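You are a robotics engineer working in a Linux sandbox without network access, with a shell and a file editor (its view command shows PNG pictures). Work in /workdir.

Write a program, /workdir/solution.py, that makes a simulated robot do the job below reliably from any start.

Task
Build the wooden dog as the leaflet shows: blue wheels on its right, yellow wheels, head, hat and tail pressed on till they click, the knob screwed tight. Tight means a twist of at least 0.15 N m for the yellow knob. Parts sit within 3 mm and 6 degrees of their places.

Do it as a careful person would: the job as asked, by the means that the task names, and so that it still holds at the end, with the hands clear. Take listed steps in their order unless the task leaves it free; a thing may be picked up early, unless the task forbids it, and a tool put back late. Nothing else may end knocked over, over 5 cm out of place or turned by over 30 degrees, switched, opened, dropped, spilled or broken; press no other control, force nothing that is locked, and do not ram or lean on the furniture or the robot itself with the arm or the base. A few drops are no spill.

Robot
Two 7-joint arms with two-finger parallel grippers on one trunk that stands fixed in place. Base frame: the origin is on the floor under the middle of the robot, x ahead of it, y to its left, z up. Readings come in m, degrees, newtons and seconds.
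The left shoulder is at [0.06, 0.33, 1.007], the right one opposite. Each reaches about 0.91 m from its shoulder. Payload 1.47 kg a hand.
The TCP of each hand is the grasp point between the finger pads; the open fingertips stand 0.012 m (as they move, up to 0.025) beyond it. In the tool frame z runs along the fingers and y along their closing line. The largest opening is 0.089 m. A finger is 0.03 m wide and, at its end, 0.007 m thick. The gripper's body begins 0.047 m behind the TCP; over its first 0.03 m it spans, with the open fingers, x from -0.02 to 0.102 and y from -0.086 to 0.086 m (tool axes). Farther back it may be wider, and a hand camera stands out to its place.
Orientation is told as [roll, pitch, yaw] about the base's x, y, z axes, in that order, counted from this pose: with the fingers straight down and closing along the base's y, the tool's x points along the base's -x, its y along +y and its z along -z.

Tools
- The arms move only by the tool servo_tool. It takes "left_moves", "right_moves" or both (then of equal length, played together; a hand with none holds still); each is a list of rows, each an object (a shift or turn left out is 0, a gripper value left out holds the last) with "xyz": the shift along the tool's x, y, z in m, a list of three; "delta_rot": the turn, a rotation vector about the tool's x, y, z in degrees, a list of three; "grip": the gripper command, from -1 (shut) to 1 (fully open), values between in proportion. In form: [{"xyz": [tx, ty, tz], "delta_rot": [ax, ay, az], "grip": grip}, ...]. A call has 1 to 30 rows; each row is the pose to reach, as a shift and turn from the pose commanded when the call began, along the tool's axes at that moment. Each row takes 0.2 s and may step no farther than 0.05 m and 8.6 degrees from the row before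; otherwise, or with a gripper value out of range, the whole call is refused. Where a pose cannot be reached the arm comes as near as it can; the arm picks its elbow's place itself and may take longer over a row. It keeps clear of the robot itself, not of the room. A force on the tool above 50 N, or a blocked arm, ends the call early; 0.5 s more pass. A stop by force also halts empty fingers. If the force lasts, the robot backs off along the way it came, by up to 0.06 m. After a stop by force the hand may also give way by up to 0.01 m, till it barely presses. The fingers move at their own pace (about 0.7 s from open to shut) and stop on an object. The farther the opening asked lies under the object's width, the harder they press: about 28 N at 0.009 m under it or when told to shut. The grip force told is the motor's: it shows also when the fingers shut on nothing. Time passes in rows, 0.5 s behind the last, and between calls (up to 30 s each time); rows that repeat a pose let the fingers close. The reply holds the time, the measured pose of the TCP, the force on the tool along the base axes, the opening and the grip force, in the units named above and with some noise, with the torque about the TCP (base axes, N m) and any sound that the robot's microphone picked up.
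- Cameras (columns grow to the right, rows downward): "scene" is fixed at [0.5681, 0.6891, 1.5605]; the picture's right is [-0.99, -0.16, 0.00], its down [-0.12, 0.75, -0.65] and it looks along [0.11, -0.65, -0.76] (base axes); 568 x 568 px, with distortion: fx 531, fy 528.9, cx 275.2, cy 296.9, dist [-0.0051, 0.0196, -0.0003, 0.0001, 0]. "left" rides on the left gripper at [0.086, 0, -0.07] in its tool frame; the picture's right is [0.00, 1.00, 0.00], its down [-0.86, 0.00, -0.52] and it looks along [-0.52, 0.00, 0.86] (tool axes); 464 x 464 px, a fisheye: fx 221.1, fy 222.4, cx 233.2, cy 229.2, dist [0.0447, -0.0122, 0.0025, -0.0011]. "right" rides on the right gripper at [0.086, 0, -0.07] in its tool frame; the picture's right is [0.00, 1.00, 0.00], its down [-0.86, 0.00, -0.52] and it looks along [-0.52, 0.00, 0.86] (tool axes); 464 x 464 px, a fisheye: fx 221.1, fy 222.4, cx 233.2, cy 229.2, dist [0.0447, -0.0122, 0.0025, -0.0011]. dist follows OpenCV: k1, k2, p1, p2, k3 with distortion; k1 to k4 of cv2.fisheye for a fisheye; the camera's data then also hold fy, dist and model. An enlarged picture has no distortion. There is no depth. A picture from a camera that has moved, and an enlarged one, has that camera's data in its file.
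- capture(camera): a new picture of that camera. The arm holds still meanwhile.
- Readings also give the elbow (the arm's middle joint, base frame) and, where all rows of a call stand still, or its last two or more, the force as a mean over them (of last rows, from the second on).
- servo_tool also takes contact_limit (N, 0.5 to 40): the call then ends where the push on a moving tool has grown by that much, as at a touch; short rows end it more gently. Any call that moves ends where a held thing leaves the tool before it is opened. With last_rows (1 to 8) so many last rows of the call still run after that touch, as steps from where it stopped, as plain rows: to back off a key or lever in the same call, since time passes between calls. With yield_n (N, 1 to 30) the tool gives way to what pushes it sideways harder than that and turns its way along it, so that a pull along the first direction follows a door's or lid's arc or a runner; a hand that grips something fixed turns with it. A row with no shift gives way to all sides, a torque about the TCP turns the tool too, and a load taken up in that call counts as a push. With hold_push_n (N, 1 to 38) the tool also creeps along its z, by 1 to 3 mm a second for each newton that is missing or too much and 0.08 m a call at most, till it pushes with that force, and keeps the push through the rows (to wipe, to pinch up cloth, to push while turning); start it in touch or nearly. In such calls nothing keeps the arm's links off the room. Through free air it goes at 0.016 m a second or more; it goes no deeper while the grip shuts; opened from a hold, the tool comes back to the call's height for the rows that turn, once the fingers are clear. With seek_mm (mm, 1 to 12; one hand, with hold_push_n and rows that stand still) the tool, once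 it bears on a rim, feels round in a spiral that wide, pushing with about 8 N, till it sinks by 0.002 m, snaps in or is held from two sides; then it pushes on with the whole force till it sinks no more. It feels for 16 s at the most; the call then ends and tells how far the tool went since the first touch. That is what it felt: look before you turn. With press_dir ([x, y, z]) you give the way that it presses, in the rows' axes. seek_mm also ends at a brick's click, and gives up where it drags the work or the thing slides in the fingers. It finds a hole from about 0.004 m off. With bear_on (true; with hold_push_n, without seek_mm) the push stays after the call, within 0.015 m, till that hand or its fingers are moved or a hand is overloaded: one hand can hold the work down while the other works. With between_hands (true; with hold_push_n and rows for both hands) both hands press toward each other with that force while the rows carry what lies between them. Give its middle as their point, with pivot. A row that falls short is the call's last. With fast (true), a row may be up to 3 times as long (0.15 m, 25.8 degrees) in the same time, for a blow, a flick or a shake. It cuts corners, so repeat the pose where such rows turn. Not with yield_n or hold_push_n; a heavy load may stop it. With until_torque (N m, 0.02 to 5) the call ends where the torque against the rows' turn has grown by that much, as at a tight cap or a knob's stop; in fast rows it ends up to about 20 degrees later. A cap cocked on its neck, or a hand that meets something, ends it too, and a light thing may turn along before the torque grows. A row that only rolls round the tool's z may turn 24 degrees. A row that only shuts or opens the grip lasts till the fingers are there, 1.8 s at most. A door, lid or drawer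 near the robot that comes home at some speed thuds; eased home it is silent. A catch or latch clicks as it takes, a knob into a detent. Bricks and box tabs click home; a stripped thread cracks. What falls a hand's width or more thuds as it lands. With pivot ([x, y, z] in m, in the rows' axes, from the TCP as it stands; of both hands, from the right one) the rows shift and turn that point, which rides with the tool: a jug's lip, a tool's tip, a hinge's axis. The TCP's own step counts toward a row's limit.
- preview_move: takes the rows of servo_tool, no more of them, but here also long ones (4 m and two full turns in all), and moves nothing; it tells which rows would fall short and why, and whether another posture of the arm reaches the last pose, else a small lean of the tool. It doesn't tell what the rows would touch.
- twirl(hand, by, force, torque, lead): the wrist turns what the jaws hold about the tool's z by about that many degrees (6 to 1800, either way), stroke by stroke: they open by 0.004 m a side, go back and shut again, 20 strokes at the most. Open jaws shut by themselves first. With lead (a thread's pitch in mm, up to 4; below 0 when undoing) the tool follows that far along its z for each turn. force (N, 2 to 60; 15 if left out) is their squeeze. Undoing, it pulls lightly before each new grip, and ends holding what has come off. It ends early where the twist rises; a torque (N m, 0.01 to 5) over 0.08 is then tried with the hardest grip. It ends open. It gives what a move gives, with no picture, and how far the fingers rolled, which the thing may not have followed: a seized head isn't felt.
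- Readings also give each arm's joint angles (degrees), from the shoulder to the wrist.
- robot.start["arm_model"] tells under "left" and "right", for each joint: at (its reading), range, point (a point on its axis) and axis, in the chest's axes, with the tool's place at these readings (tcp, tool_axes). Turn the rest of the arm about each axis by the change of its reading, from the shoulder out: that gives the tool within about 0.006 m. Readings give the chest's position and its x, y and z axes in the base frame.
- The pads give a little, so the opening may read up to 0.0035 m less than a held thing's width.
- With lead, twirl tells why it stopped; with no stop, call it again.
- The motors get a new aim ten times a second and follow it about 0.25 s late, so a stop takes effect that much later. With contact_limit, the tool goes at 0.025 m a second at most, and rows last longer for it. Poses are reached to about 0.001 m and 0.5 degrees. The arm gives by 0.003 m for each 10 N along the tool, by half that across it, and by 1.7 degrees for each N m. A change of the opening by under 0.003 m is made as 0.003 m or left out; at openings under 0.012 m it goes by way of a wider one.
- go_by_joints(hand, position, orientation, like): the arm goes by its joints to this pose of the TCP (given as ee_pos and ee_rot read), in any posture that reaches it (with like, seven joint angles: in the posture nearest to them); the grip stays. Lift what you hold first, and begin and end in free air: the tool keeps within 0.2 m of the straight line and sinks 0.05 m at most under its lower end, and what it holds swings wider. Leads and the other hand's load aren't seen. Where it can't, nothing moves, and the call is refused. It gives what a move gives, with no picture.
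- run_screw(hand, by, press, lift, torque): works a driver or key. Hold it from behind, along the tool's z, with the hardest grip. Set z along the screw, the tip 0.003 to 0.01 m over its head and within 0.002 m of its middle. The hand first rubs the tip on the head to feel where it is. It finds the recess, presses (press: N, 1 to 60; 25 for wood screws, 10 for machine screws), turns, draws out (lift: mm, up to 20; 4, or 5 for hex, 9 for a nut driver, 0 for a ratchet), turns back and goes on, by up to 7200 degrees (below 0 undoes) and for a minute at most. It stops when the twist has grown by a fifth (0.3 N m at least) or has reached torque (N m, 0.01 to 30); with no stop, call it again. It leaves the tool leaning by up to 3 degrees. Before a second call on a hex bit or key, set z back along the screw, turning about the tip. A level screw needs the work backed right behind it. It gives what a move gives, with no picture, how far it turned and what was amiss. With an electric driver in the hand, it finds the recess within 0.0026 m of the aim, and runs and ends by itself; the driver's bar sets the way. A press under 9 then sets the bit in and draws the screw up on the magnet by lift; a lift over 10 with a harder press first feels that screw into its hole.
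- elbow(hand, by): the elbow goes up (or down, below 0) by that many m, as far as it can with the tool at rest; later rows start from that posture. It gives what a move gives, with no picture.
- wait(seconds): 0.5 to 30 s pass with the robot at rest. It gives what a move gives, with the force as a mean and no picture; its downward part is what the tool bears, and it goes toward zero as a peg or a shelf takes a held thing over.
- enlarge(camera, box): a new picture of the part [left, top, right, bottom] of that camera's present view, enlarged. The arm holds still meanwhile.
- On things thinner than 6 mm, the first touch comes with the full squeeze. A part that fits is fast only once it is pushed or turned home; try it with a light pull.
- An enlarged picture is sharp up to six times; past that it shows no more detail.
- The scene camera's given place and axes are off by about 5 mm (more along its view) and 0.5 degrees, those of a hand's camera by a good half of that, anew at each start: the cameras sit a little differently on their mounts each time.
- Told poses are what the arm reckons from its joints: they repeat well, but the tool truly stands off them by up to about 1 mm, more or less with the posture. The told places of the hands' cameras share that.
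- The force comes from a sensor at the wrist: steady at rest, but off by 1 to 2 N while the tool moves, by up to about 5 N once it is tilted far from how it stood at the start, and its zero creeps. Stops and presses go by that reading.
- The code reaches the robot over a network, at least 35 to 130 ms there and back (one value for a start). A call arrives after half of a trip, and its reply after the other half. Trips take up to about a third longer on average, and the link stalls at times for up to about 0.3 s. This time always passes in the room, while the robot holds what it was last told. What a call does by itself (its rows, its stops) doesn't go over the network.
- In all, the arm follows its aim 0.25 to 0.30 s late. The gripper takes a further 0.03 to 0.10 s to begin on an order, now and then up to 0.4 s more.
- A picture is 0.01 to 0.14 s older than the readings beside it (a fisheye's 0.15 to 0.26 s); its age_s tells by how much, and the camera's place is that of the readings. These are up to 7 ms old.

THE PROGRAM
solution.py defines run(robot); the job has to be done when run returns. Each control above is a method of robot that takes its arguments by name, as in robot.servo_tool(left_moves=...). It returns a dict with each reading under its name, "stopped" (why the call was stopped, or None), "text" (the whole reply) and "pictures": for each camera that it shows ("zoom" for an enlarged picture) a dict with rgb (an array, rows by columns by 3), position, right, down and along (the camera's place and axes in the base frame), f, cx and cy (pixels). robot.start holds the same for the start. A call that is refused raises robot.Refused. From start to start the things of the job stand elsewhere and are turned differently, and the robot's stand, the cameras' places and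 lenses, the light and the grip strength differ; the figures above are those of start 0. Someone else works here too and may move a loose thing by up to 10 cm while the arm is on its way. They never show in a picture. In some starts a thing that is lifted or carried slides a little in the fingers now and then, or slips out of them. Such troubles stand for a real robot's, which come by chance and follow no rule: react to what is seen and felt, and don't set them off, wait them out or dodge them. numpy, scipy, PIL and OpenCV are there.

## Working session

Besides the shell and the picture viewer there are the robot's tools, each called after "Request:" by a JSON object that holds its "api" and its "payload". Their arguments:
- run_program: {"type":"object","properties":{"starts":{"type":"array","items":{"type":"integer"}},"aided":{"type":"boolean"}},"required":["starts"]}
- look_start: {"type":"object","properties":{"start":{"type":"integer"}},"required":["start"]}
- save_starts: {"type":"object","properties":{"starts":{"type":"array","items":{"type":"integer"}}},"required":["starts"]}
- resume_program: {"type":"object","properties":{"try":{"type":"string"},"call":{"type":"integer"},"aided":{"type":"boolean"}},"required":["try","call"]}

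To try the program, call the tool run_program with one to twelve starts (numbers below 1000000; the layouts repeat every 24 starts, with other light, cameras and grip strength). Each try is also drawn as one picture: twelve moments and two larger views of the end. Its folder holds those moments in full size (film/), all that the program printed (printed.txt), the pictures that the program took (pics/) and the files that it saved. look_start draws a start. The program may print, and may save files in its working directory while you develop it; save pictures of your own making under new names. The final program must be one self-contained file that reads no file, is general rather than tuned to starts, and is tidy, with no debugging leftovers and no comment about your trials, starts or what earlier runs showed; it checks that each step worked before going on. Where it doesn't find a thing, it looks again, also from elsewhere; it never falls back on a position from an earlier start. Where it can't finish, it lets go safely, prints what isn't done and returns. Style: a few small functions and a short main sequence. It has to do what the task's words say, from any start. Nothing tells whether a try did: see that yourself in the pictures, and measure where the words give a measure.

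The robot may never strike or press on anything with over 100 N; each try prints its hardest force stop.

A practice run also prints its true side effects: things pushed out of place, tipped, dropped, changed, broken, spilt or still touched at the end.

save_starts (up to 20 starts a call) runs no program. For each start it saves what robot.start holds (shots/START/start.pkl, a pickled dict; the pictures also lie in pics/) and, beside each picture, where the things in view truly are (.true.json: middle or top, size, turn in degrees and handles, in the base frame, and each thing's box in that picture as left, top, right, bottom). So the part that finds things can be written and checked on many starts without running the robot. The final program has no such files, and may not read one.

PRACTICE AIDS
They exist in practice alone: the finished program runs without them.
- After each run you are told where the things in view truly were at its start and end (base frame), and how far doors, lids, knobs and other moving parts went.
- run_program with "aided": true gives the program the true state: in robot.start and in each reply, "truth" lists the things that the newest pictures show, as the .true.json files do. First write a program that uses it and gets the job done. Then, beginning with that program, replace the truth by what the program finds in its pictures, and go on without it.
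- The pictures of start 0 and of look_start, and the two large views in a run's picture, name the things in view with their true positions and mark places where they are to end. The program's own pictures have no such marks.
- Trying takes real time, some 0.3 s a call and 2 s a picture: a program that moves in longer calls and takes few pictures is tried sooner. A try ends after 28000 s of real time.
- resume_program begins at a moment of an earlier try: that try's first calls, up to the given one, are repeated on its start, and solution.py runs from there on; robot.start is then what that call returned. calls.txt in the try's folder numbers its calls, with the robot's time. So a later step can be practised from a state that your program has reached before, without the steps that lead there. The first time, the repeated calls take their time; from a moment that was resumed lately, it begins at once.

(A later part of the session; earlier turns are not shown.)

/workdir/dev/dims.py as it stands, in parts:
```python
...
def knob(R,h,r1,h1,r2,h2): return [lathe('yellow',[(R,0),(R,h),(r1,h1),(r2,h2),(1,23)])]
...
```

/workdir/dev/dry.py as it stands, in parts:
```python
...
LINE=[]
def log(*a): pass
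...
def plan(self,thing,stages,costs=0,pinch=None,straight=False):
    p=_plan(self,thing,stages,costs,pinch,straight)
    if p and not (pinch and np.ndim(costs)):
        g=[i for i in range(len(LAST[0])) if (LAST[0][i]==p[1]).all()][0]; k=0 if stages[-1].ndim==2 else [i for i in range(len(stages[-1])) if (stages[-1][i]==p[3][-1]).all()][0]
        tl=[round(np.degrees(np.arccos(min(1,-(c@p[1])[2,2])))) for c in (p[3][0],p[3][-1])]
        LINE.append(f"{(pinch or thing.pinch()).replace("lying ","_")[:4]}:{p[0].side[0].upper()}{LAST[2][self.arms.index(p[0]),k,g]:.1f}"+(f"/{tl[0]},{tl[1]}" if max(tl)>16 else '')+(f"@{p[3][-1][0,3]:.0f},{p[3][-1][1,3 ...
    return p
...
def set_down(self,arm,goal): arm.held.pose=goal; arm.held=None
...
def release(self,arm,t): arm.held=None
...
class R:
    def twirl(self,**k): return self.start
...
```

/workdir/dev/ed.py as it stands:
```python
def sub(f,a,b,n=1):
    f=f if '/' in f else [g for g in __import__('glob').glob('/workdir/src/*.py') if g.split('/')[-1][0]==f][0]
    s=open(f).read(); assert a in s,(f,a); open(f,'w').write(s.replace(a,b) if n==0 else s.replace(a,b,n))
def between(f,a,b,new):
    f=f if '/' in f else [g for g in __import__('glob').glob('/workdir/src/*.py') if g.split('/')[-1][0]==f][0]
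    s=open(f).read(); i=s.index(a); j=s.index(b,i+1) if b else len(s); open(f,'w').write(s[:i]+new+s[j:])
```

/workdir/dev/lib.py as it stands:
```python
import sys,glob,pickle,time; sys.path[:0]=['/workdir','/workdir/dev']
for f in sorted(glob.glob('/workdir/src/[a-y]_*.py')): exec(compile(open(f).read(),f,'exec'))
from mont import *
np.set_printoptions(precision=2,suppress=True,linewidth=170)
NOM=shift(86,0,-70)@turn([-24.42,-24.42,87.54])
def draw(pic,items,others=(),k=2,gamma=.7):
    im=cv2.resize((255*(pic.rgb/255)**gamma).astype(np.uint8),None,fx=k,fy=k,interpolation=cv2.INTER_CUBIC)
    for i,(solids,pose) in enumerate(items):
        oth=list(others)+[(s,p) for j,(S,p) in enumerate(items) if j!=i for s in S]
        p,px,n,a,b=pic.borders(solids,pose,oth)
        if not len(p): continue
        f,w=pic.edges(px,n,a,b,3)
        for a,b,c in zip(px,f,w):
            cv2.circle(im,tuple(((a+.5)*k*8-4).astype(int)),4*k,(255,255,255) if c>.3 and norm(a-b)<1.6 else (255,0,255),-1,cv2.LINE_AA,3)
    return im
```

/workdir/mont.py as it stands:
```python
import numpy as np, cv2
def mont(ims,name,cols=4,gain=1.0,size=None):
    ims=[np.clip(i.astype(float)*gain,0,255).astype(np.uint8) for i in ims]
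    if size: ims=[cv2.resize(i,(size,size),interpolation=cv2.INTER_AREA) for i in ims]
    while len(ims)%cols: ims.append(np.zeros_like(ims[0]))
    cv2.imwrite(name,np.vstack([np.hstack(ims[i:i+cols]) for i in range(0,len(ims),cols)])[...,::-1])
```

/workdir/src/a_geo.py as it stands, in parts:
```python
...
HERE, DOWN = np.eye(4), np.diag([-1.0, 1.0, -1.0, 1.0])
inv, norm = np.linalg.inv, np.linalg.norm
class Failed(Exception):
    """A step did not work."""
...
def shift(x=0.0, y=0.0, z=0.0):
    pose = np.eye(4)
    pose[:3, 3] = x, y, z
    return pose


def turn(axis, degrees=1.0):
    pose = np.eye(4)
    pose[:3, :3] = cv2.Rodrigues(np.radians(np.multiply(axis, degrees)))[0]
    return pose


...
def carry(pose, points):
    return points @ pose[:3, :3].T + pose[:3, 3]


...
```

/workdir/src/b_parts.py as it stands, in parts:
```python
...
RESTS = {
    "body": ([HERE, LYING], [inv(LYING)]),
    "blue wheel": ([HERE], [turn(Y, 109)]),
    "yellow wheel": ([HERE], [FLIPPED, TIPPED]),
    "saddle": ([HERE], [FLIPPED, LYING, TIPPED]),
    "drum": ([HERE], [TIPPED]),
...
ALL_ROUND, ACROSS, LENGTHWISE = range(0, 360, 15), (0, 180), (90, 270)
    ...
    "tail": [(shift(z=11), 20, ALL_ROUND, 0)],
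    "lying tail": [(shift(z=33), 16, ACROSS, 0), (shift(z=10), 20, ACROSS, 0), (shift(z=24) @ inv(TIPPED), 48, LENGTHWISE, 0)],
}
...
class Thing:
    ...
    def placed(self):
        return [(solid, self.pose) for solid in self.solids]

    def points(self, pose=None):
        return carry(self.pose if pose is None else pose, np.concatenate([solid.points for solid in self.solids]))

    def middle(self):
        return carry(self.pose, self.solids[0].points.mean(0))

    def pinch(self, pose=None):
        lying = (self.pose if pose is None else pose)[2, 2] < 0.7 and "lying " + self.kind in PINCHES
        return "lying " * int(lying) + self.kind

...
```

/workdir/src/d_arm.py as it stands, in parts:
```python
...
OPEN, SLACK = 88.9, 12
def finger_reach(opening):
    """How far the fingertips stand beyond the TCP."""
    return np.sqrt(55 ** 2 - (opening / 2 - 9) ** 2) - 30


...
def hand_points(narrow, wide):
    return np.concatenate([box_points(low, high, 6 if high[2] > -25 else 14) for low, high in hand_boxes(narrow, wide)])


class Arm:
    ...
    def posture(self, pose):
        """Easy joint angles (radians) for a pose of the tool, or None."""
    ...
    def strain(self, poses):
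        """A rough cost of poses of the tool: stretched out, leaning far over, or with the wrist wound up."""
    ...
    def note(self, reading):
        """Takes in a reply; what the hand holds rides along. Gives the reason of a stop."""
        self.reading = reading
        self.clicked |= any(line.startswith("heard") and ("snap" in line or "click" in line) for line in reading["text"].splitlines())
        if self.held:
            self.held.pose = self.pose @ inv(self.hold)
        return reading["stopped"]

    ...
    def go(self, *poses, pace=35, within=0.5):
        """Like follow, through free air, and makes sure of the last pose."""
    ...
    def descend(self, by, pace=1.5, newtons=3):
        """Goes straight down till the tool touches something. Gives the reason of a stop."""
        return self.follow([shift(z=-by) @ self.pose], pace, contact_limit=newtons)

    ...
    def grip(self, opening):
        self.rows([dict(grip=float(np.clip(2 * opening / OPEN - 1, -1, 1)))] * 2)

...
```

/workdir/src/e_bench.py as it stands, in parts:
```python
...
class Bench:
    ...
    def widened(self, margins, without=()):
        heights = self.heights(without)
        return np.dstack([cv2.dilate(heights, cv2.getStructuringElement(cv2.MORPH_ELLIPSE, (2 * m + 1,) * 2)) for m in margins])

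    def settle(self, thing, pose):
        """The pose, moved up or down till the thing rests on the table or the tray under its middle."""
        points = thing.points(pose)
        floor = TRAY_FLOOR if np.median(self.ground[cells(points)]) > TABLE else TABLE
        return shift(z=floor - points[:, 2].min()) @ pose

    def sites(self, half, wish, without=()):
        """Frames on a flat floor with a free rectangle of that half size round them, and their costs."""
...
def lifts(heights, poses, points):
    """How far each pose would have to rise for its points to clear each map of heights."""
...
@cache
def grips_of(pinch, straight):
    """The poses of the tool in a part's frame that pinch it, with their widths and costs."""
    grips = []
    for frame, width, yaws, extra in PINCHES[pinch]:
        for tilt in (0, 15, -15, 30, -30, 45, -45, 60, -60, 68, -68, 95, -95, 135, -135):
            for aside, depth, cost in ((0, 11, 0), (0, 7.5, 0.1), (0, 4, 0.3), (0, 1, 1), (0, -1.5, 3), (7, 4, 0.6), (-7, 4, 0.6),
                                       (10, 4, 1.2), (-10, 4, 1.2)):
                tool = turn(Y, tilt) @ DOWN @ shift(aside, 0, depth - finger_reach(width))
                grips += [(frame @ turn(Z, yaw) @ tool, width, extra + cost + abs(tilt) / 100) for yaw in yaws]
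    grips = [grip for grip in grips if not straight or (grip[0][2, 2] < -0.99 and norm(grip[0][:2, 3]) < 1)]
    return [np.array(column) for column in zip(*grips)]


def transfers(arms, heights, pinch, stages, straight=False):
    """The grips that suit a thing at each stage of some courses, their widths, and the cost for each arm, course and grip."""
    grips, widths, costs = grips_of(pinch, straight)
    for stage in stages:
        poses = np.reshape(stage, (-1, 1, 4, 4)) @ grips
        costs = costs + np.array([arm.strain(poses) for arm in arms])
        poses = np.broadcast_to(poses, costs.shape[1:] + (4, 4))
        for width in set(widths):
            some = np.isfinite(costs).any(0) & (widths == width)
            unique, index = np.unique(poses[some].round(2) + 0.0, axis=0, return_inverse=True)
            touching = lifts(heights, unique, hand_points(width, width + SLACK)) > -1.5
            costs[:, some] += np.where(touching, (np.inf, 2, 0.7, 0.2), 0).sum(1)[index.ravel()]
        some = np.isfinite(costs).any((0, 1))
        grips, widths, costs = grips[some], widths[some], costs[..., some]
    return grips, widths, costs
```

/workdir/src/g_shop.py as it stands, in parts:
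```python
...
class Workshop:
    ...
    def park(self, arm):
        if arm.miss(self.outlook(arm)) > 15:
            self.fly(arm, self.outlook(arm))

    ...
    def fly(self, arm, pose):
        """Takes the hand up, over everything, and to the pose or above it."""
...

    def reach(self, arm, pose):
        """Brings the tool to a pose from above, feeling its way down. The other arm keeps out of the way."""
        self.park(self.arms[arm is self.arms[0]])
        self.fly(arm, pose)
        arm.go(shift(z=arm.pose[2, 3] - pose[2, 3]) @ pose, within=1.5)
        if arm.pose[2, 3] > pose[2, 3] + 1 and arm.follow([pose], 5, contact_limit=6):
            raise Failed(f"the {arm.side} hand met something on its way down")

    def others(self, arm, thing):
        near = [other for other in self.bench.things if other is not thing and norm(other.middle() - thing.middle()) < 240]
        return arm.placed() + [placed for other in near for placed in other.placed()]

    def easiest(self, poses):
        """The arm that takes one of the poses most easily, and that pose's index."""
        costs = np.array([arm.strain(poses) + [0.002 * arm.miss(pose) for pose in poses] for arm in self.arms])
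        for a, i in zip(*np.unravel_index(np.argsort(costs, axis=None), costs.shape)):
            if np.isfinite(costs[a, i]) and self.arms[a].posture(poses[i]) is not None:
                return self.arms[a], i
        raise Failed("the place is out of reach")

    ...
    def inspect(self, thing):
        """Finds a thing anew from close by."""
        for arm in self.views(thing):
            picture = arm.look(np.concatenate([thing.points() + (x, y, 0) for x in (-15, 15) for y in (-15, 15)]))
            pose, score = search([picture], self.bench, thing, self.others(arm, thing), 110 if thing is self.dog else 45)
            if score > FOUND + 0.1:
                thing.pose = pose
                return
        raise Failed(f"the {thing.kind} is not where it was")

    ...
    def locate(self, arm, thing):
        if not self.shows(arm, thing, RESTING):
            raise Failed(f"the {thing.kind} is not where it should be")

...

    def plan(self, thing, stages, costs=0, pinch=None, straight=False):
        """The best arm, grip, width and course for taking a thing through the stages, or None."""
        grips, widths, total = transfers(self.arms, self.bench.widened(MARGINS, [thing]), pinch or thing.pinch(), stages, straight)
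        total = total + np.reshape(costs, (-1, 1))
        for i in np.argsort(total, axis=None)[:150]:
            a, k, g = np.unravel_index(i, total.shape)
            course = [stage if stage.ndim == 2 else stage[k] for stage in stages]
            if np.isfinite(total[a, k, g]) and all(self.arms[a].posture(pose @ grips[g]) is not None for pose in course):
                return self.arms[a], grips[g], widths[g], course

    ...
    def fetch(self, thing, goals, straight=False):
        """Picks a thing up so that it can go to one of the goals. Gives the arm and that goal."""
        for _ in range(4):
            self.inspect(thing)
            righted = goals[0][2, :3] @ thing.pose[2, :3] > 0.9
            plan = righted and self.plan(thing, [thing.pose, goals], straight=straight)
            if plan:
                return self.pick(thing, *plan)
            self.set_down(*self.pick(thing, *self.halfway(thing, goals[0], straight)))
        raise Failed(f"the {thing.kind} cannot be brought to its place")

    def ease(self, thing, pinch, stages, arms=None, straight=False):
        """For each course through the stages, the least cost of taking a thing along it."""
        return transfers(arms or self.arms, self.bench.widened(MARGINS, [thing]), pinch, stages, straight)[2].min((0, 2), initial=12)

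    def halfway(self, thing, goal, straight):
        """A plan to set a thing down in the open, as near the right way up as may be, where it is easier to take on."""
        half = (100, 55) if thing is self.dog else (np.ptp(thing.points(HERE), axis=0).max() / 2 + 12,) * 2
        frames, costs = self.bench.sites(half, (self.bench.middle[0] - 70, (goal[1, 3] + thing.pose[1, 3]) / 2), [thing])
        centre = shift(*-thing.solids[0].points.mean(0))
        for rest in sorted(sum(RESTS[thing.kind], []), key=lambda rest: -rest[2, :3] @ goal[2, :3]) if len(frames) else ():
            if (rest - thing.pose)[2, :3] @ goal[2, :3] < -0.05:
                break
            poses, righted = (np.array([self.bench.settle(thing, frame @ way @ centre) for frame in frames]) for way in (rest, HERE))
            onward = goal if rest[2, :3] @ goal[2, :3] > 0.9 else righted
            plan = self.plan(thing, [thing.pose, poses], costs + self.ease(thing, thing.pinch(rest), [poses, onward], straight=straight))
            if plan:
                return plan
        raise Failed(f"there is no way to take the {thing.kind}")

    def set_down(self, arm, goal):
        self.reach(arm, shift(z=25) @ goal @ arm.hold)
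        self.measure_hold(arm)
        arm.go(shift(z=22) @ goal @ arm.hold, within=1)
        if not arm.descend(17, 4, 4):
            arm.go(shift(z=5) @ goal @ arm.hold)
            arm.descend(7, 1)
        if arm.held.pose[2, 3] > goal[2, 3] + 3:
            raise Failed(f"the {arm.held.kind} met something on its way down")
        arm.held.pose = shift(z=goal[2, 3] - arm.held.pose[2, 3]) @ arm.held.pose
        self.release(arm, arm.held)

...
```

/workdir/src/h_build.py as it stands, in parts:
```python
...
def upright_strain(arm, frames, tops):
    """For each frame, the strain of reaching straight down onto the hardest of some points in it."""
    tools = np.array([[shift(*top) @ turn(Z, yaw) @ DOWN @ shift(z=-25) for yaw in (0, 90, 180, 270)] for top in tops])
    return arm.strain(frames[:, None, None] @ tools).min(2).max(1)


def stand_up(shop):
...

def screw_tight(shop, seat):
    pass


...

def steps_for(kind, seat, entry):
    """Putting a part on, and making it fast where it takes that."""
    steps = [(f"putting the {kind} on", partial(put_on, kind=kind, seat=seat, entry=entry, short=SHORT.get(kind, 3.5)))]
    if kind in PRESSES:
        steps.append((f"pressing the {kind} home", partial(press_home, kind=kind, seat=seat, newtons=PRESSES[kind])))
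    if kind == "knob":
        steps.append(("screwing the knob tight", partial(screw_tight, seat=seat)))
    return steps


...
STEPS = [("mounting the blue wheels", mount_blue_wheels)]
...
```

```bash
cd /workdir; cut -c1-260 runs/018_start2/log.txt | tail -n +151; grep -n "twirl" -A0 runs/018_start2/calls.txt | cut -c1-300; ls runs/018_start2/pics | wc -l; ls runs/018_start2/film
```

```text
     #575 t1221 servo r {'contact_limit': 5} [596.5  34.4 825.5] F [-0.4, 0.6, 0.0] T [-0.09, -0.07, -0.01] w58.8 g28  
     #576 t1222 servo r {'contact_limit': 5} [597.   34.8 822.5] F [-0.5, 0.7, 2.1] T [-0.1, -0.15, -0.01] w58.8 g28  
    v36 fit red 37 share 0.83 at [601.28 102.69 715.67] moved [ 0.06  0.09 -0.13 -0.05 -0.09  0.1 ]
    v37 fit brown 4 share 0.90 at [597.64  37.4  788.11] moved [ 1.02  0.55  0.45  0.23 -1.15 -0.38]
    SEATED ears True [ 0.63 -0.97  0.46 -1.13 -0.32 -0.38]
STEP 14 putting the hat on call 582
     #585 t1237 servo r {'contact_limit': 6} [ 673.6 -176.   799.2] F [0.1, -0.1, 1.8] T [-0.04, 0.11, 0.03] w70.7 g0  
    v38 search hat 0.84 [ 692.23 -164.35  710.05] up [-0. -0.  1.]
     #591 t1246 servo r {'contact_limit': 6} [ 687.2 -165.7  741.7] F [0.3, -0.2, 0.9] T [0.03, 0.06, 0.03] w36.0 g0  
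    v39 fit red 41 share 0.81 at [600.39 102.74 715.06] moved [-0.89  0.05 -0.61 -0.03  0.22 -0.14]
    v40 fit blue 2 share 0.85 at [597.02  35.66 842.53] moved [ 0.67  0.22 -0.92  0.81 -1.3  -0.07]
     #600 t1259 servo r {'contact_limit': 3} [592.5  33.3 866.7] F [0.0, 0.2, 1.1] T [-0.07, 0.02, 0.02] w23.1 g28  
     #605 t1266 servo r {'contact_limit': 5} [592.9  33.5 856.2] F [-0.6, 0.2, 4.7] T [-0.06, -0.02, 0.01] w23.1 g28  
    v41 fit red 41 share 0.86 at [600.49 102.53 714.96] moved [ 0.1  -0.2  -0.11 -0.09  0.03 -0.01]
    v42 fit blue 2 share 0.85 at [596.12  36.66 824.47] moved [-0.35 -0.24  0.37  0.03  0.89 -0.15]
    SEATED hat True [-0.42 -0.07  2.37  0.41  0.79 -0.15]
STEP 15 pressing the hat home call 611
     #615 t1278 servo r {'contact_limit': 6} [596.5  36.7 883.9] F [-0.1, 0.1, -0.3] T [-0.02, -0.03, 0.02] w0.0 g23  
     #616 t1281 servo r {'contact_limit': 3} [597.1  37.5 873.6] F [-0.3, 0.1, 0.4] T [-0.04, -0.04, 0.02] w0.0 g22 10: TOUCH 
     #617 t1282 servo r {'hold_push_n': 8} [597.4  38.7 872.1] F [-0.3, 0.4, 7.0] T [-0.01, -0.03, 0.02] w0.0 g22  heard: snap
    v43 fit red 43 share 0.77 at [600.59 102.76 715.31] moved [ 0.1   0.23  0.35  0.09 -0.14  0.03]
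STEP 16 putting the tail on call 620
    v44 search tail 0.85 [655.67 433.49 721.87] up [-0.99  0.   -0.1 ]
     #629 t1316 servo l {'contact_limit': 6} [675.9 450.5 738.2] F [-0.4, -0.7, 0.3] T [0.06, -0.04, -0.03] w60.4 g0  
    v45 fit red 2 share 0.87 at [579.62 313.37 745.64] moved [ 0.29 -0.5  -0.5  -0.22  0.04  0.23]
     #636 t1326 servo l {'contact_limit': 4} [592.6 335.9 743.1] F [-0.3, -0.8, 0.0] T [0.09, -0.03, -0.04] w47.9 g28  
     #641 t1332 servo l {'contact_limit': 3} [592.8 334.9 738.3] F [-0.1, -1.1, -0.1] T [0.12, -0.01, -0.04] w47.9 g28 8: TOUCH 
    v46 search tail 0.82 [579.54 312.97 721.6 ] up [-0.99  0.   -0.11]
     #651 t1356 servo l {'contact_limit': 6} [596.3 341.8 740.3] F [-0.5, -0.7, -0.3] T [0.01, -0.01, -0.02] w27.5 g0  
     #653 t1363 servo l  [559.7 320.7 774.2] F [-0.2, -0.3, 2.6] T [0.03, 0.32, -0.01] w0.0 g23 21: the held thing left the tool 
MISHAP the left arm was stopped: stopped in row 21 (left hand): the held thing left the tool; the commanded pose is now the measured one
    v47 search body 0.52 [600.55 103.05 715.41] up [ 0.   -0.01  1.  ]
    v47 search tail 0.76 [662.54 275.98 721.8 ] up [-0.99 -0.   -0.1 ]
    v51 search tail 0.83 [663.36 276.68 721.72] up [-0.99 -0.   -0.1 ]
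     #679 t1437 servo l {'contact_limit': 6} [665.7 275.6 742.2] F [0.1, -0.5, 1.2] T [0.08, 0.12, -0.01] w32.0 g0  
     #683 t1444 servo l {'contact_limit': 6} [580.3 314.8 766.1] F [-0.5, -1.2, 2.4] T [-0.06, 0.06, -0.01] w20.1 g28  
    v52 fit red 2 share 0.66 at [579.06 312.84 747.12] moved [ 0.25  0.09  0.71  0.08 -0.1   1.06]
     #687 t1449 servo l {'contact_limit': 4} [581.1 316.2 745.8] F [-0.6, -0.9, 2.7] T [-0.11, 0.07, -0.03] w20.1 g28  
     #692 t1455 servo l {'contact_limit': 3} [581.3 316.3 741.5] F [-0.3, -1.0, 2.9] T [-0.07, 0.05, -0.03] w20.1 g28 8: TOUCH 
    v53 search tail 0.83 [577.98 315.39 721.56] up [-0.99  0.   -0.1 ]
     #702 t1480 servo l {'contact_limit': 6} [597.4 347.3 741. ] F [-0.4, -0.8, -0.5] T [0.0, 0.01, -0.03] w28.1 g0  
     #707 t1490 servo l {'contact_limit': 6} [557.1 320.7 769.6] F [0.4, -0.8, 3.0] T [0.07, 0.42, 0.05] w12.4 g28  
    v54 fit red 2 share 0.48 at [580.64 320.8  734.82] moved [-0.69 -0.02  0.13  0.05 -0.84 -0.01]
    v54 fit red 2 share 0.54 at [579.01 320.86 728.57] moved [ 0.94 -0.06 -6.11 -0.28 -7.9  -0.06]
     #711 t1494 servo l {'contact_limit': 4} [556.4 319.5 750.4] F [0.4, -0.8, 2.9] T [0.06, 0.41, 0.05] w12.4 g28  
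     #712 t1495 servo l  [556.3 319.5 750.4] F [0.1, -0.6, 3.0] T [0.05, 0.4, 0.03] w12.1 g28  left hand out of reach, approached as far as the arm can: row 1 (row 1: joint 5 at its end (1 is at the shoulder); short by 0.003 m and 1.0 degrees)
     #715 t1498 servo l  [556.3 319.7 751.3] F [0.5, -0.8, 3.1] T [0.06, 0.45, 0.05] w12.1 g27  left hand out of reach, approached as far as the arm can: row 1 (row 1: joint 5 at its end (1 is at the shoulder); short by 0.004 m and 1.0 degrees)
     #716 t1501 servo l {'contact_limit': 3} [556.7 318.7 745.7] F [0.3, -0.4, 3.6] T [0.05, 0.39, 0.03] w12.1 g28 9: TOUCH 
    v55 search tail 0.66 [587.09 319.04 709.9 ] up [-0. -0.  1.]
     #726 t1518 servo l {'contact_limit': 6} [587.  318.7 738.3] F [-0.1, -0.6, 0.6] T [0.06, 0.0, -0.03] w31.6 g0  
    v56 fit red 43 share 0.67 at [600.6  102.76 717.11] moved [ 0.05 -0.29  1.7  -0.25  0.62  0.01]
    v57 fit red 2 share 0.57 at [607.17 177.36 789.37] moved [ 0.24 -0.11  0.76 -1.06  0.04 -0.07]
    v57 fit red 2 share 0.59 at [607.14 177.52 789.29] moved [ 0.32 -0.26  0.68 -1.33  0.09 -0.23]
     #735 t1530 servo l {'contact_limit': 3} [608.6 177.2 808.1] F [-0.4, -0.4, 0.4] T [0.03, -0.03, -0.03] w20.1 g28  
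     #740 t1537 servo l {'contact_limit': 5} [608.8 176.6 795.2] F [-0.9, -0.2, 4.2] T [0.05, 0.01, -0.04] w20.1 g28  
    v58 fit red 43 share 0.75 at [600.56 102.52 716.72] moved [-0.04 -0.25 -0.39  0.1   0.16 -0.46]
    v59 fit red 2 share 0.83 at [607.8 176.2 768.3] moved [-0.57 -0.16 -0.06  0.28 -0.63  0.2 ]
    SEATED tail True [-0.47 -0.35  1.93  0.48 -0.5   0.2 ]
STEP 17 pressing the tail home call 746
     #750 t1550 servo l {'contact_limit': 6} [610.  176.  849.7] F [-0.2, -0.8, 0.7] T [0.09, -0.01, -0.03] w0.0 g22  
     #751 t1553 servo l {'contact_limit': 3} [610.3 176.1 839.8] F [-0.3, -0.8, 1.4] T [0.09, -0.03, -0.03] w0.0 g22 10: TOUCH 
     #752 t1554 servo l {'hold_push_n': 8} [610.3 175.5 838.4] F [-0.7, -0.4, 7.6] T [0.09, 0.05, -0.04] w0.0 g22  heard: snap
    v60 fit red 45 share 0.74 at [600.44 102.64 716.92] moved [-0.12  0.12  0.19 -0.   -0.06  0.02]
364:364 707.4 s twirl
--
369:369 771.8 s twirl
--
374:374 836.3 s twirl
124
00_0s.png
01_51s.png
02_98s.png
03_147s.png
04_207s.png
05_327s.png
06_456s.png
07_772s.png
08_931s.png
09_1110s.png
10_1379s.png
11_1556s.png
```

```bash
cd /workdir; cat dev/show.py; python dev/show.py 018_start2 3 5 7 9 11 54; grep -n -i -E "twirl|height" runs/017_start2/log.txt | cut -c1-220 | head -20
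```

```text
"""show.py RUNDIR n n n ... : overlays of the fits in saved views"""
exec(open('/workdir/dev/lib.py').read())
def load(run,i):
    v=pickle.load(open(f'{run}/v{int(i):03d}.pkl','rb')); p=Picture(v['data'],v['pose'])
    for f in v['fits']:
        f['solids']=[Solid(a,b) for a,b,c in f['solids']]; f['others']=[(Solid(a,b),c) for a,b,c in f['others']]
    return p,v['fits']
if __name__=='__main__' and len(sys.argv)>2:
    run=glob.glob('/workdir/runs/'+sys.argv[1])[0]; ims=[]
    for i in sys.argv[2:]:
        p,F=load(run,i); im=(255*(p.rgb/255)**.7).astype(np.uint8).copy()
        for f in F:
            pts,px,n,a,b=p.borders(f['solids'],f['pose'],f['others'])
            if not len(px): continue
            g,w=p.edges(px,n,a,b,3)
            for a,b,c in zip(px,g,w): cv2.circle(im,tuple((a*8).astype(int)),5,(255,255,255) if c>.3 and norm(a-b)<1.6 else (255,0,255),-1,cv2.LINE_AA,3)
        cv2.putText(im,i,(5,20),0,.7,(0,255,0),2); ims.append(im)
    mont(ims,'/workdir/pics/a.png',min(4,len(ims)))
163:     #373 t674 twirl l {'by': 540, 'lead': 2, 'torque': 0.1} [607.7 110.6 832.1] F [-0.2, -0.6, 0.5] T [0.07, -0.01, 0.0] w41.7 g0  fingers rolled: 540.0 | strokes: 4
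166:    twirled [ 0.12 -0.84  6.   -0.76 -0.08  0.49] [  -3.4   35.2   30.8   96.3  -21.9   54.4 -144.7]
167:     #378 t716 twirl l {'by': 540, 'lead': 2, 'torque': 0.1} [607.  110.5 830.7] F [-0.2, -0.6, 0.5] T [0.08, -0.03, 0.0] w41.7 g0  fingers rolled: 540.0 | strokes: 4
170:    twirled [ 0.37 -0.43  3.75 -1.13  0.89  1.05] [  -5.8   36.1   33.7   96.5  -23.8   54.5 -143.2]
171:     #383 t757 twirl l {'by': 540, 'lead': 2, 'torque': 0.1} [606.7 111.  829.6] F [-0.4, -0.5, 0.5] T [0.06, -0.05, -0.01] w41.7 g0  fingers rolled: 540.0 | strokes: 4
174:    twirled [-0.17  0.13  1.34 -1.3   0.98  0.88] [  -7.5   36.3   35.3   97.3  -24.5   53.7 -143. ]
175:     #388 t799 twirl l {'by': 540, 'lead': 2, 'torque': 0.1} [606.4 112.7 827.9] F [-0.4, -0.4, 0.5] T [0.04, -0.06, 0.0] w41.7 g0  fingers rolled: 540.0 | strokes: 4
178:    twirled [ 0.13 -0.17  0.12 -1.35  0.92  4.2 ] [  -7.9   37.1   35.8   96.5  -24.9   54.8 -142.9]
```

View /workdir/pics/a.png

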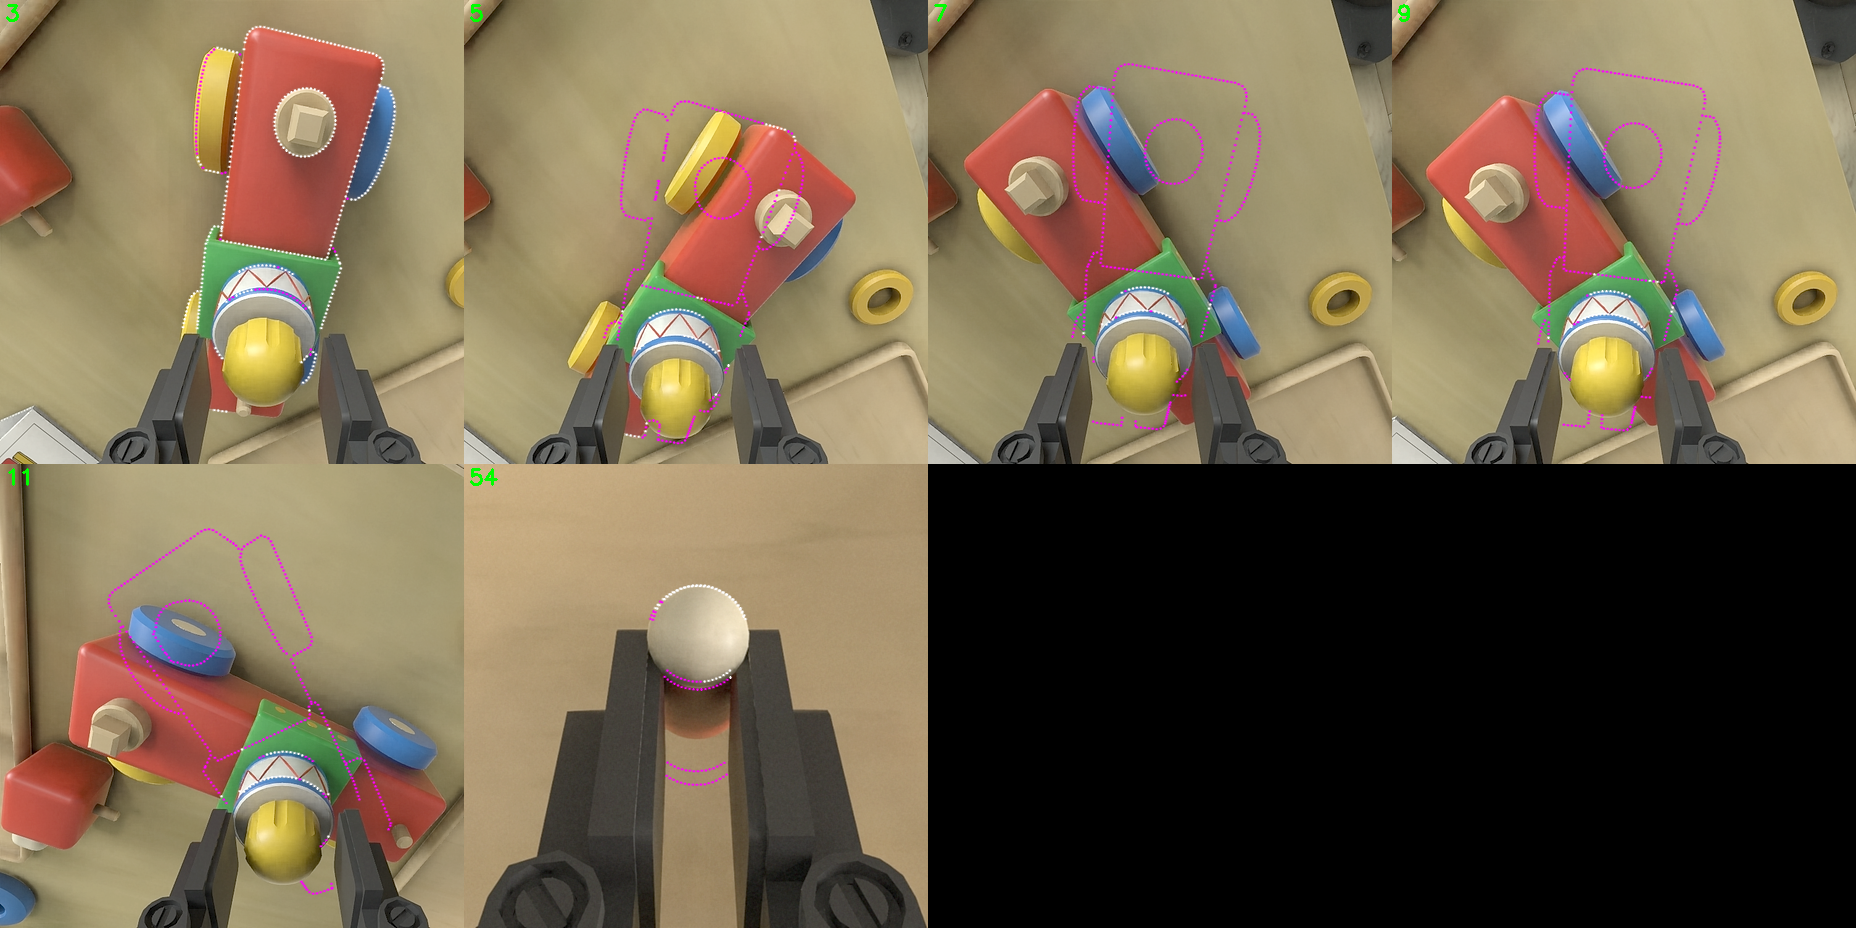

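```bash
cd /workdir; cp -r src src_018; cat > /tmp/e1.py <<'EOF'
exec(open('/workdir/dev/ed.py').read())
# no straight grips any more
sub('e','def grips_of(pinch, straight):','def grips_of(pinch):')
sub('e','    grips = [grip for grip in grips if not straight or (grip[0][2, 2] < -0.99 and norm(grip[0][:2, 3]) < 1)]\n','')
sub('e','stages, straight=False):','stages):'); sub('e','grips_of(pinch, straight)','grips_of(pinch)')
for a,b in ((', straight=False',''),(', straight=straight',''),(', straight)',')')): sub('g',a,b,0)
# tail
sub('b','[(shift(z=33), 16, ACROSS, 0), (shift(z=10), 20, ACROSS, 0), ','[(shift(z=14), 20, ACROSS, 0), (shift(z=10), 20, ACROSS, 0), ')
between('g','            plan = self.plan(thing, [thing.pose, poses], costs + self.ease','        raise Failed(f"there is no way','''            total = costs + self.ease(thing, thing.pinch(rest), [poses, onward])
            for drop in (0, 6):
                if plan := self.plan(thing, [thing.pose, shift(z=drop) @ poses], total):
                    return plan
''')
sub('g','arm.descend(7, 1)','arm.descend(11, 1)')
sub('g','arm.held.pose = shift(z=goal[2, 3] - arm.held.pose[2, 3]) @ arm.held.pose','arm.held.pose = self.bench.settle(arm.held, arm.held.pose)')
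between('g','    def reach(self','        self.fly(arm, pose)\n','''    def reach(self, arm, pose, alone=True):
        """Brings the tool to a pose from above, feeling its way down. The other arm keeps out of the way, unless it has work there."""
        if alone:
            self.park(self.arms[arm is self.arms[0]])
''')
between('g','    def others(self','    def easiest','''    def others(self, thing):
        """The hands and the things near a thing, which may hide it."""
        near = [other for other in self.arms + self.bench.things if other is not thing and norm(other.pose[:3, 3] - thing.middle()) < 280]
        return [placed for other in near for placed in other.placed()]

''')
sub('g','self.others(arm, thing)','self.others(thing)',0)
between('h','def screw_tight','def steps_for','''def bracings(shop, poses):
    """The tool's poses that hold the dog at each pose by an end, leaning away from the other arm, and their costs for each arm."""
    leans, rolls, extras = np.array([(68, 0, 0), (60, 0, 1), (45, 180, 0.5), (38, 180, 1.5)] * 2).T
    tools = poses[:, None] @ np.array([turn(Z, end) @ shift(80, 0, 42) @ turn(Y, lean) @ turn(Z, roll) @ DOWN @ shift(z=4.5 - finger_reach(48))
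                                       for end, lean, roll in zip(np.repeat((0, 180), 4), leans, rolls)])
    clear = lifts(shop.bench.widened([8], [shop.dog]), tools.reshape(-1, 4, 4), hand_points(48, 48 + SLACK)).reshape(-1, 8) < -4
    leftward = -tools[..., 1, 2] / norm(tools[..., :2, 2], axis=-1)
    return tools, np.array([np.where(clear & (arm.sign * leftward > 0.45), arm.strain(tools) + extras + 1 - arm.sign * leftward, np.inf)
                            for arm in shop.arms])


def bracing_plan(shop):
    """The arm that holds the dog and its pose, and the arm that turns the knob; or None."""
    tools, costs = bracings(shop, shop.dog.pose[None])
    costs = costs[:, 0] + [upright_strain(arm, shop.dog.pose[None], [(-8, 0, 90)]) for arm in shop.arms[::-1]]
    for a, i in zip(*np.unravel_index(np.argsort(costs, axis=None), costs.shape)):
        if np.isfinite(costs[a, i]) and shop.arms[a].posture(tools[0, i]) is not None:
            return shop.arms[a], tools[0, i], shop.arms[1 - a]


def over_knob(arm, knob):
    """The tool's pose for the start of a stroke, such that the camera swings round on the arm's own side."""
    bearing = np.degrees(np.arctan2(*(knob[:3, 3] - arm.shoulder)[1::-1])) + (140 if arm.sign > 0 else -5)
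    return shift(*knob[:3, 3]) @ turn(Z, bearing + 180) @ DOWN @ shift(z=-finger_reach(27.5) - 9)


def screw_tight(shop, seat):
    """One hand holds the dog by an end while the other twirls the knob down till it is tight."""
    dog = shop.dog
    shop.inspect(dog)
    if not bracing_plan(shop):
        raise Failed("there is no room to hold the dog")
    holder, pose, turner = bracing_plan(shop)
    holder.grip(48 + SLACK)
    shop.reach(holder, pose)
    holder.grip(0)
    if abs(holder.opening - 47) > 3:
        raise Failed("the grip on the body missed")
    turner.grip(27.5 + SLACK)
    shop.reach(turner, shift(z=35) @ over_knob(turner, dog.pose @ seat), alone=False)
    shop.locate(turner, dog)
    shop.reach(turner, over_knob(turner, dog.pose @ seat), alone=False)
    for _ in range(4):
        turner.go(over_knob(turner, dog.pose @ seat), within=1)
        turner.note(turner.robot.twirl(hand=turner.side, by=900, lead=1.5, torque=0.25))
        log([line for line in turner.reading["text"].splitlines() if not line.startswith(("left_", "right_", "chest"))], turner.reading["stopped"], turner["joint angles"])
        if turner.reading["fingers rolled"] < 880:
            break
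    shop.release(turner, dog)
    shop.park(turner)
    shop.release(holder, dog)


def move_to_middle(shop):
    """Stands the dog on its wheels where both arms can work on it."""
    dog, standing = shop.dog, shift(z=12)
    stand_up(shop)
    frames, costs = shop.bench.sites((100, 48), shop.bench.middle + (-90, 0), [dog])
    strains = np.array([upright_strain(arm, frames, [(-74, 0, 125), (66, 0, 160)]) for arm in shop.arms])
    costs += 2 * strains.min(0).clip(0, 5) + strains[0].clip(0, 1.5) + 2 * strains[1].clip(0, 1.5)
    turning = [upright_strain(arm, frames, [(-8, 0, 100)]) for arm in shop.arms[::-1]]
    costs += (bracings(shop, frames @ standing)[1].min(2) + turning).min(0).clip(0, 12)
    for part in shop.loose:
        offsets = np.abs(np.array([carry(inv(frame), part.middle())[:2] for frame in frames])) - (80, 0)
        costs = costs + np.clip(130 - norm(offsets.clip(0), axis=1), 0, None) / 50
    shop.set_down(*shop.fetch(dog, (frames[costs.argmin()] @ standing)[None]))


''')
EOF
python /tmp/e1.py; grep -n straight src/*.py | grep -v '"""'; cat dev/dry.py; cat dev/lib.py
```

```text
"""dry run of the planning on true layouts"""
exec(open('/workdir/dev/d14.py').read().rsplit("if __name__",1)[0])
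LINE=[]
def log(*a): pass
_plan=Workshop.plan; _tr=transfers
def transfers(*a,**k):
    global LAST
    LAST=_tr(*a,**k); return LAST
def plan(self,thing,stages,costs=0,pinch=None,straight=False):
    p=_plan(self,thing,stages,costs,pinch,straight)
    if p and not (pinch and np.ndim(costs)):
        g=[i for i in range(len(LAST[0])) if (LAST[0][i]==p[1]).all()][0]; k=0 if stages[-1].ndim==2 else [i for i in range(len(stages[-1])) if (stages[-1][i]==p[3][-1]).all()][0]
        tl=[round(np.degrees(np.arccos(min(1,-(c@p[1])[2,2])))) for c in (p[3][0],p[3][-1])]
        LINE.append(f"{(pinch or thing.pinch()).replace("lying ","_")[:4]}:{p[0].side[0].upper()}{LAST[2][self.arms.index(p[0]),k,g]:.1f}"+(f"/{tl[0]},{tl[1]}" if max(tl)>16 else '')+(f"@{p[3][-1][0,3]:.0f},{p[3][-1][1,3]:.0f}" if thing is self.dog and not pinch else ''))
    return p
def pick(self,thing,arm,grip,width,course): arm.held,arm.hold=thing,grip; return arm,course[-1]
def set_down(self,arm,goal): arm.held.pose=goal; arm.held=None
def sink(self,arm,goal,*a): arm.held.pose=goal; return True
def release(self,arm,t): arm.held=None
nop=lambda *a,**k:None
for k,v in dict(plan=plan,pick=pick,set_down=set_down,sink=sink,release=release,inspect=nop,reach=nop,locate=nop,measure_hold=nop,shows=lambda *a,**k:True).items(): setattr(Workshop,k,v)
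Arm.follow=nop; Arm.push=lambda s,*a:setattr(s,"clicked",True); Arm.go=nop; Arm.grip=nop
class R:
    def twirl(self,**k): return self.start
for s in map(int,sys.argv[1:]):
    r=R(); r.start=pickle.load(open(f'/workdir/shots/{s}/start.pkl','rb')); shop=Workshop(r); t=time.time(); LINE.clear()
    T,L=pickle.load(open(f'/workdir/dev/lay{s}.pkl','rb')); shop.bench=Bench(T); shop.bench.things=[Thing(*a) for a in L]
    shop.dog=[t for t in shop.bench.things if t.kind=='body'][0]; shop.loose=[t for t in shop.bench.things if t.kind!='body']
    for name,step in STEPS:
        try: step(shop)
        except Failed as e: LINE.append(f'!!!{name}: {e}'); break
    print(s,' '.join(LINE[-int(__import__('os').environ.get('N',99)):]),'%.0fs'%(time.time()-t),flush=True)
import sys,glob,pickle,time; sys.path[:0]=['/workdir','/workdir/dev']
for f in sorted(glob.glob('/workdir/src/[a-y]_*.py')): exec(compile(open(f).read(),f,'exec'))
from mont import *
np.set_printoptions(precision=2,suppress=True,linewidth=170)
NOM=shift(86,0,-70)@turn([-24.42,-24.42,87.54])
def draw(pic,items,others=(),k=2,gamma=.7):
    im=cv2.resize((255*(pic.rgb/255)**gamma).astype(np.uint8),None,fx=k,fy=k,interpolation=cv2.INTER_CUBIC)
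    for i,(solids,pose) in enumerate(items):
        oth=list(others)+[(s,p) for j,(S,p) in enumerate(items) if j!=i for s in S]
        p,px,n,a,b=pic.borders(solids,pose,oth)
        if not len(p): continue
        f,w=pic.edges(px,n,a,b,3)
        for a,b,c in zip(px,f,w):
            cv2.circle(im,tuple(((a+.5)*k*8-4).astype(int)),4*k,(255,255,255) if c>.3 and norm(a-b)<1.6 else (255,0,255),-1,cv2.LINE_AA,3)
    return im
```

```bash
cd /workdir; python - <<'EOF'
exec(open('/workdir/dev/ed.py').read())
f='/workdir/dev/dry.py'
sub(f,',pinch=None,straight=False',',pinch=None'); sub(f,'pinch,straight)','pinch)')
sub(f,'class R:','''def brace(shop):
    p=bracing_plan(shop)
    if not p: raise Failed('no brace')
    LINE.append('brace:%s/%.0f,%s,b%.0f,nose%.0f'%(p[0].side[0].upper(),np.degrees(np.arccos(-p[1][2,2])),'up' if p[1][2,0]>0 else 'dn',np.degrees(np.arctan2(-p[1][1,2],-p[1][0,2])),np.degrees(np.arctan2(shop.dog.pose[1,0],shop.dog.pose[0,0]))))
STEPS[9]=('brace',brace)
Arm.descend=nop
class R:''')
sub(f,'arm.held.pose=goal; arm.held=None','arm.held.pose=self.bench.settle(arm.held,goal); arm.held=None')
EOF
(N=14 python dev/dry.py 0 2 3 4 5 7 > /tmp/a.txt 2>&1 &  N=14 python dev/dry.py 8 9 10 11 12 14 > /tmp/b.txt 2>&1; wait); cat /tmp/a.txt /tmp/b.txt
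```

```text
0 sadd:R4.4 drum:R0.5 knob:R0.9 brace:L/68,up,b135,nose135 coll:L2.6 head:R2.4/30,60 head:R0.6 ears:R1.5 hat:R1.0 _tai:L2.8 _tai:L0.5 _tai:L0.5 _tai:L0.5 !!!putting the tail on: the tail cannot be brought to its place 96s
2 post:L1.5/55,0 body:L0.4@604,96 sadd:R1.6 drum:R1.0 knob:R1.0 brace:R/68,up,b-120,nose-120 coll:L0.8 head:L4.6/22,68 head:R0.5 ears:R1.4 hat:R0.9 _tai:L0.7 _tai:L3.1/66,30 tail:L0.6 53s
3 yell:L0.6 yell:L0.5 post:L1.3/40,15 post:L1.3/40,15 body:L0.4@620,-48 sadd:R1.9 drum:R0.3 knob:R0.7 brace:L/45,dn,b105,nose-75 coll:R0.8 head:R0.5 ears:R2.0/30,30 hat:R0.7 tail:L0.7 20s
4 post:L1.5/55,0 post:L1.5/55,0 body:L0.8@620,96 sadd:R2.3 drum:R1.0 knob:R2.0/30,30 brace:L/45,dn,b90,nose90 coll:L1.3 head:L1.9/60,30 head:L0.4 ears:R2.5/30,30 hat:R1.6 _tai:L7.5/28,68 tail:L1.2 30s
5 body:L0.6@604,72 sadd:R1.8 drum:R0.5 knob:R1.3 brace:R/45,dn,b-90,nose90 coll:L0.9 head:R2.0/60,30 head:R0.8 ears:L3.0 hat:R1.2 _tai:L3.7 _tai:L0.8 _tai:L3.2/28,68 tail:L1.2 53s
7 body:L0.5@708,344 sadd:L1.5 drum:R0.6 drum:L0.6 knob:R0.6 knob:L1.0 brace:R/68,up,b-120,nose-120 coll:L0.9 head:R2.1/60,30 head:L0.8 ears:R4.1/60,60 hat:R3.2/60,60 _tai:L6.3/28,68 tail:L1.1 48s
8 post:L1.4/40,15 post:L1.4/40,15 body:L0.5@572,8 sadd:R1.2 drum:R0.5 knob:R1.0 brace:L/45,dn,b90,nose90 coll:L0.8 head:R2.4/30,60 head:R0.7 ears:R1.4 hat:R0.9 _tai:L3.4/28,68 tail:L1.2 40s
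9 post:L1.3/55,0 body:L0.6@668,176 sadd:L1.8 drum:R1.1/30,30 knob:R1.6/30,30 brace:R/45,dn,b-90,nose90 coll:L2.2 head:R2.7/30,60 head:L0.9 ears:R6.1/68,68 hat:R2.2/45,45 _tai:L4.2 _tai:L4.3/28,68 tail:L1.2 46s
10 post:L1.5/55,0 body:L0.5@572,48 sadd:R1.4 drum:R0.4 knob:R0.9 brace:L/45,dn,b90,nose90 coll:L0.7 head:R2.6/30,60 head:R0.5 ears:R1.7 hat:R1.0 _tai:L4.3 _tai:L3.8/28,68 tail:L1.1 54s
11 post:L1.6/40,15 post:L1.6/40,15 body:L0.6@644,48 sadd:R1.7 drum:R0.6 knob:R1.0 brace:L/45,dn,b75,nose75 coll:L1.0 head:R2.2/45,45 head:R0.8/30,30 ears:R1.9/30,30 hat:R1.3 _tai:L4.7/28,68 tail:L0.8 31s
12 post:L1.4/55,0 body:L0.7@660,-40 sadd:R1.5 drum:R0.5 knob:R1.1 brace:L/68,up,b120,nose120 coll:L1.6 head:R8.4/22,68 head:R0.8 ears:R1.7 hat:R1.0 _tai:L1.4 _tai:L3.1/28,68 tail:R0.9 40s
14 body:L0.6@628,208 sadd:R2.6/30,30 drum:R1.0/30,30 knob:R1.6/30,30 brace:R/45,dn,b-90,nose90 coll:L1.1 head:R2.2/60,30 head:L0.7 ears:R4.2/60,60 hat:R2.1/45,45 _tai:L2.6 _tai:L1.2 _tai:L4.2/28,68 tail:L1.2 46s
```

```bash
cd /workdir; cat > /tmp/e2.py <<'EOF'
exec(open('/workdir/dev/ed.py').read())
sub('b','[(shift(z=14), 20, ACROSS, 0), (shift(z=10), 20, ACROSS, 0), ','[(shift(z=13.5), 20, ACROSS, 0.5), (shift(z=10), 20, ACROSS, 0), ')
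between('g','    def halfway(self','    def set_down','''    def halfway(self, thing, goal):
        """A plan to set a thing down in the open, as near the right way up as may be, where it is easier to take on.

        Where it is turned over on the way, a finger's corner may come down first."""
        half = (100, 55) if thing is self.dog else (np.ptp(thing.points(HERE), axis=0).max() / 2 + 12,) * 2
        frames, costs = self.bench.sites(half, (self.bench.middle[0] - 70, (goal[1, 3] + thing.pose[1, 3]) / 2), [thing])
        centre, raised = shift(*-thing.solids[0].points.mean(0)), shift(z=7)
        for rest in sorted(sum(RESTS[thing.kind], []), key=lambda rest: -rest[2, :3] @ goal[2, :3]) if len(frames) else ():
            gain = (rest - thing.pose)[2, :3] @ goal[2, :3]
            if gain < -0.05:
                break
            poses, righted = (np.array([self.bench.settle(thing, frame @ way @ centre) for frame in frames]) for way in (rest, HERE))
            onward = goal if rest[2, :3] @ goal[2, :3] > 0.9 else raised @ righted
            total = costs + self.ease(thing, thing.pinch(rest), [poses, onward])
            if gain > 0.5:
                poses, total = np.r_[poses, raised @ poses], np.r_[total, total + 0.5]
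            if plan := self.plan(thing, [thing.pose, poses], total):
                return plan
        raise Failed(f"there is no way to take the {thing.kind}")

''')
sub('g','arm.descend(11, 1)','arm.descend(12, 1)')
EOF
python /tmp/e2.py; (N=6 python dev/dry.py 0 2 3 4 5 7 > /tmp/a.txt 2>&1 &  N=6 python dev/dry.py 8 9 10 11 12 14 > /tmp/b.txt 2>&1; wait); cat /tmp/a.txt /tmp/b.txt
```

```text
0 head:R0.6 ears:R1.5 hat:R1.0 _tai:L2.8 _tai:L3.3/28,68 tail:L1.7 53s
2 head:R0.5 ears:R1.4 hat:R0.9 _tai:L1.0 _tai:L3.0/28,68 tail:L0.6 51s
3 brace:L/45,dn,b105,nose-75 coll:R0.8 head:R0.5 ears:R2.0/30,30 hat:R0.7 tail:L0.7 21s
4 head:L1.9/60,30 head:L0.4 ears:R2.5/30,30 hat:R1.6 _tai:L5.4/28,68 tail:L1.2 29s
5 head:R0.8 ears:L3.0 hat:R1.2 _tai:L3.7 _tai:L3.2/28,68 tail:L1.2 44s
7 head:R2.1/60,30 head:L0.8 ears:R4.1/60,60 hat:R3.2/60,60 _tai:L6.3/28,68 tail:L1.1 41s
8 head:R2.4/30,60 head:R0.7 ears:R1.4 hat:R0.9 _tai:L3.4/28,68 tail:L1.2 40s
9 head:L0.9 ears:R6.1/68,68 hat:R2.2/45,45 _tai:L4.7 _tai:L3.3/28,68 tail:L1.2 43s
10 head:R0.5 ears:R1.7 hat:R1.0 _tai:L4.3 _tai:L3.8/28,68 tail:L1.1 56s
11 head:R2.2/45,45 head:R0.8/30,30 ears:R1.9/30,30 hat:R1.3 _tai:L4.0/28,68 tail:L0.8 29s
12 head:R0.8 ears:R1.7 hat:R1.0 _tai:L1.4 _tai:L3.1/28,68 tail:R0.9 44s
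14 head:L0.7 ears:R4.2/60,60 hat:R2.1/45,45 _tai:L2.3 _tai:L3.1/28,68 tail:L1.1 33s
```

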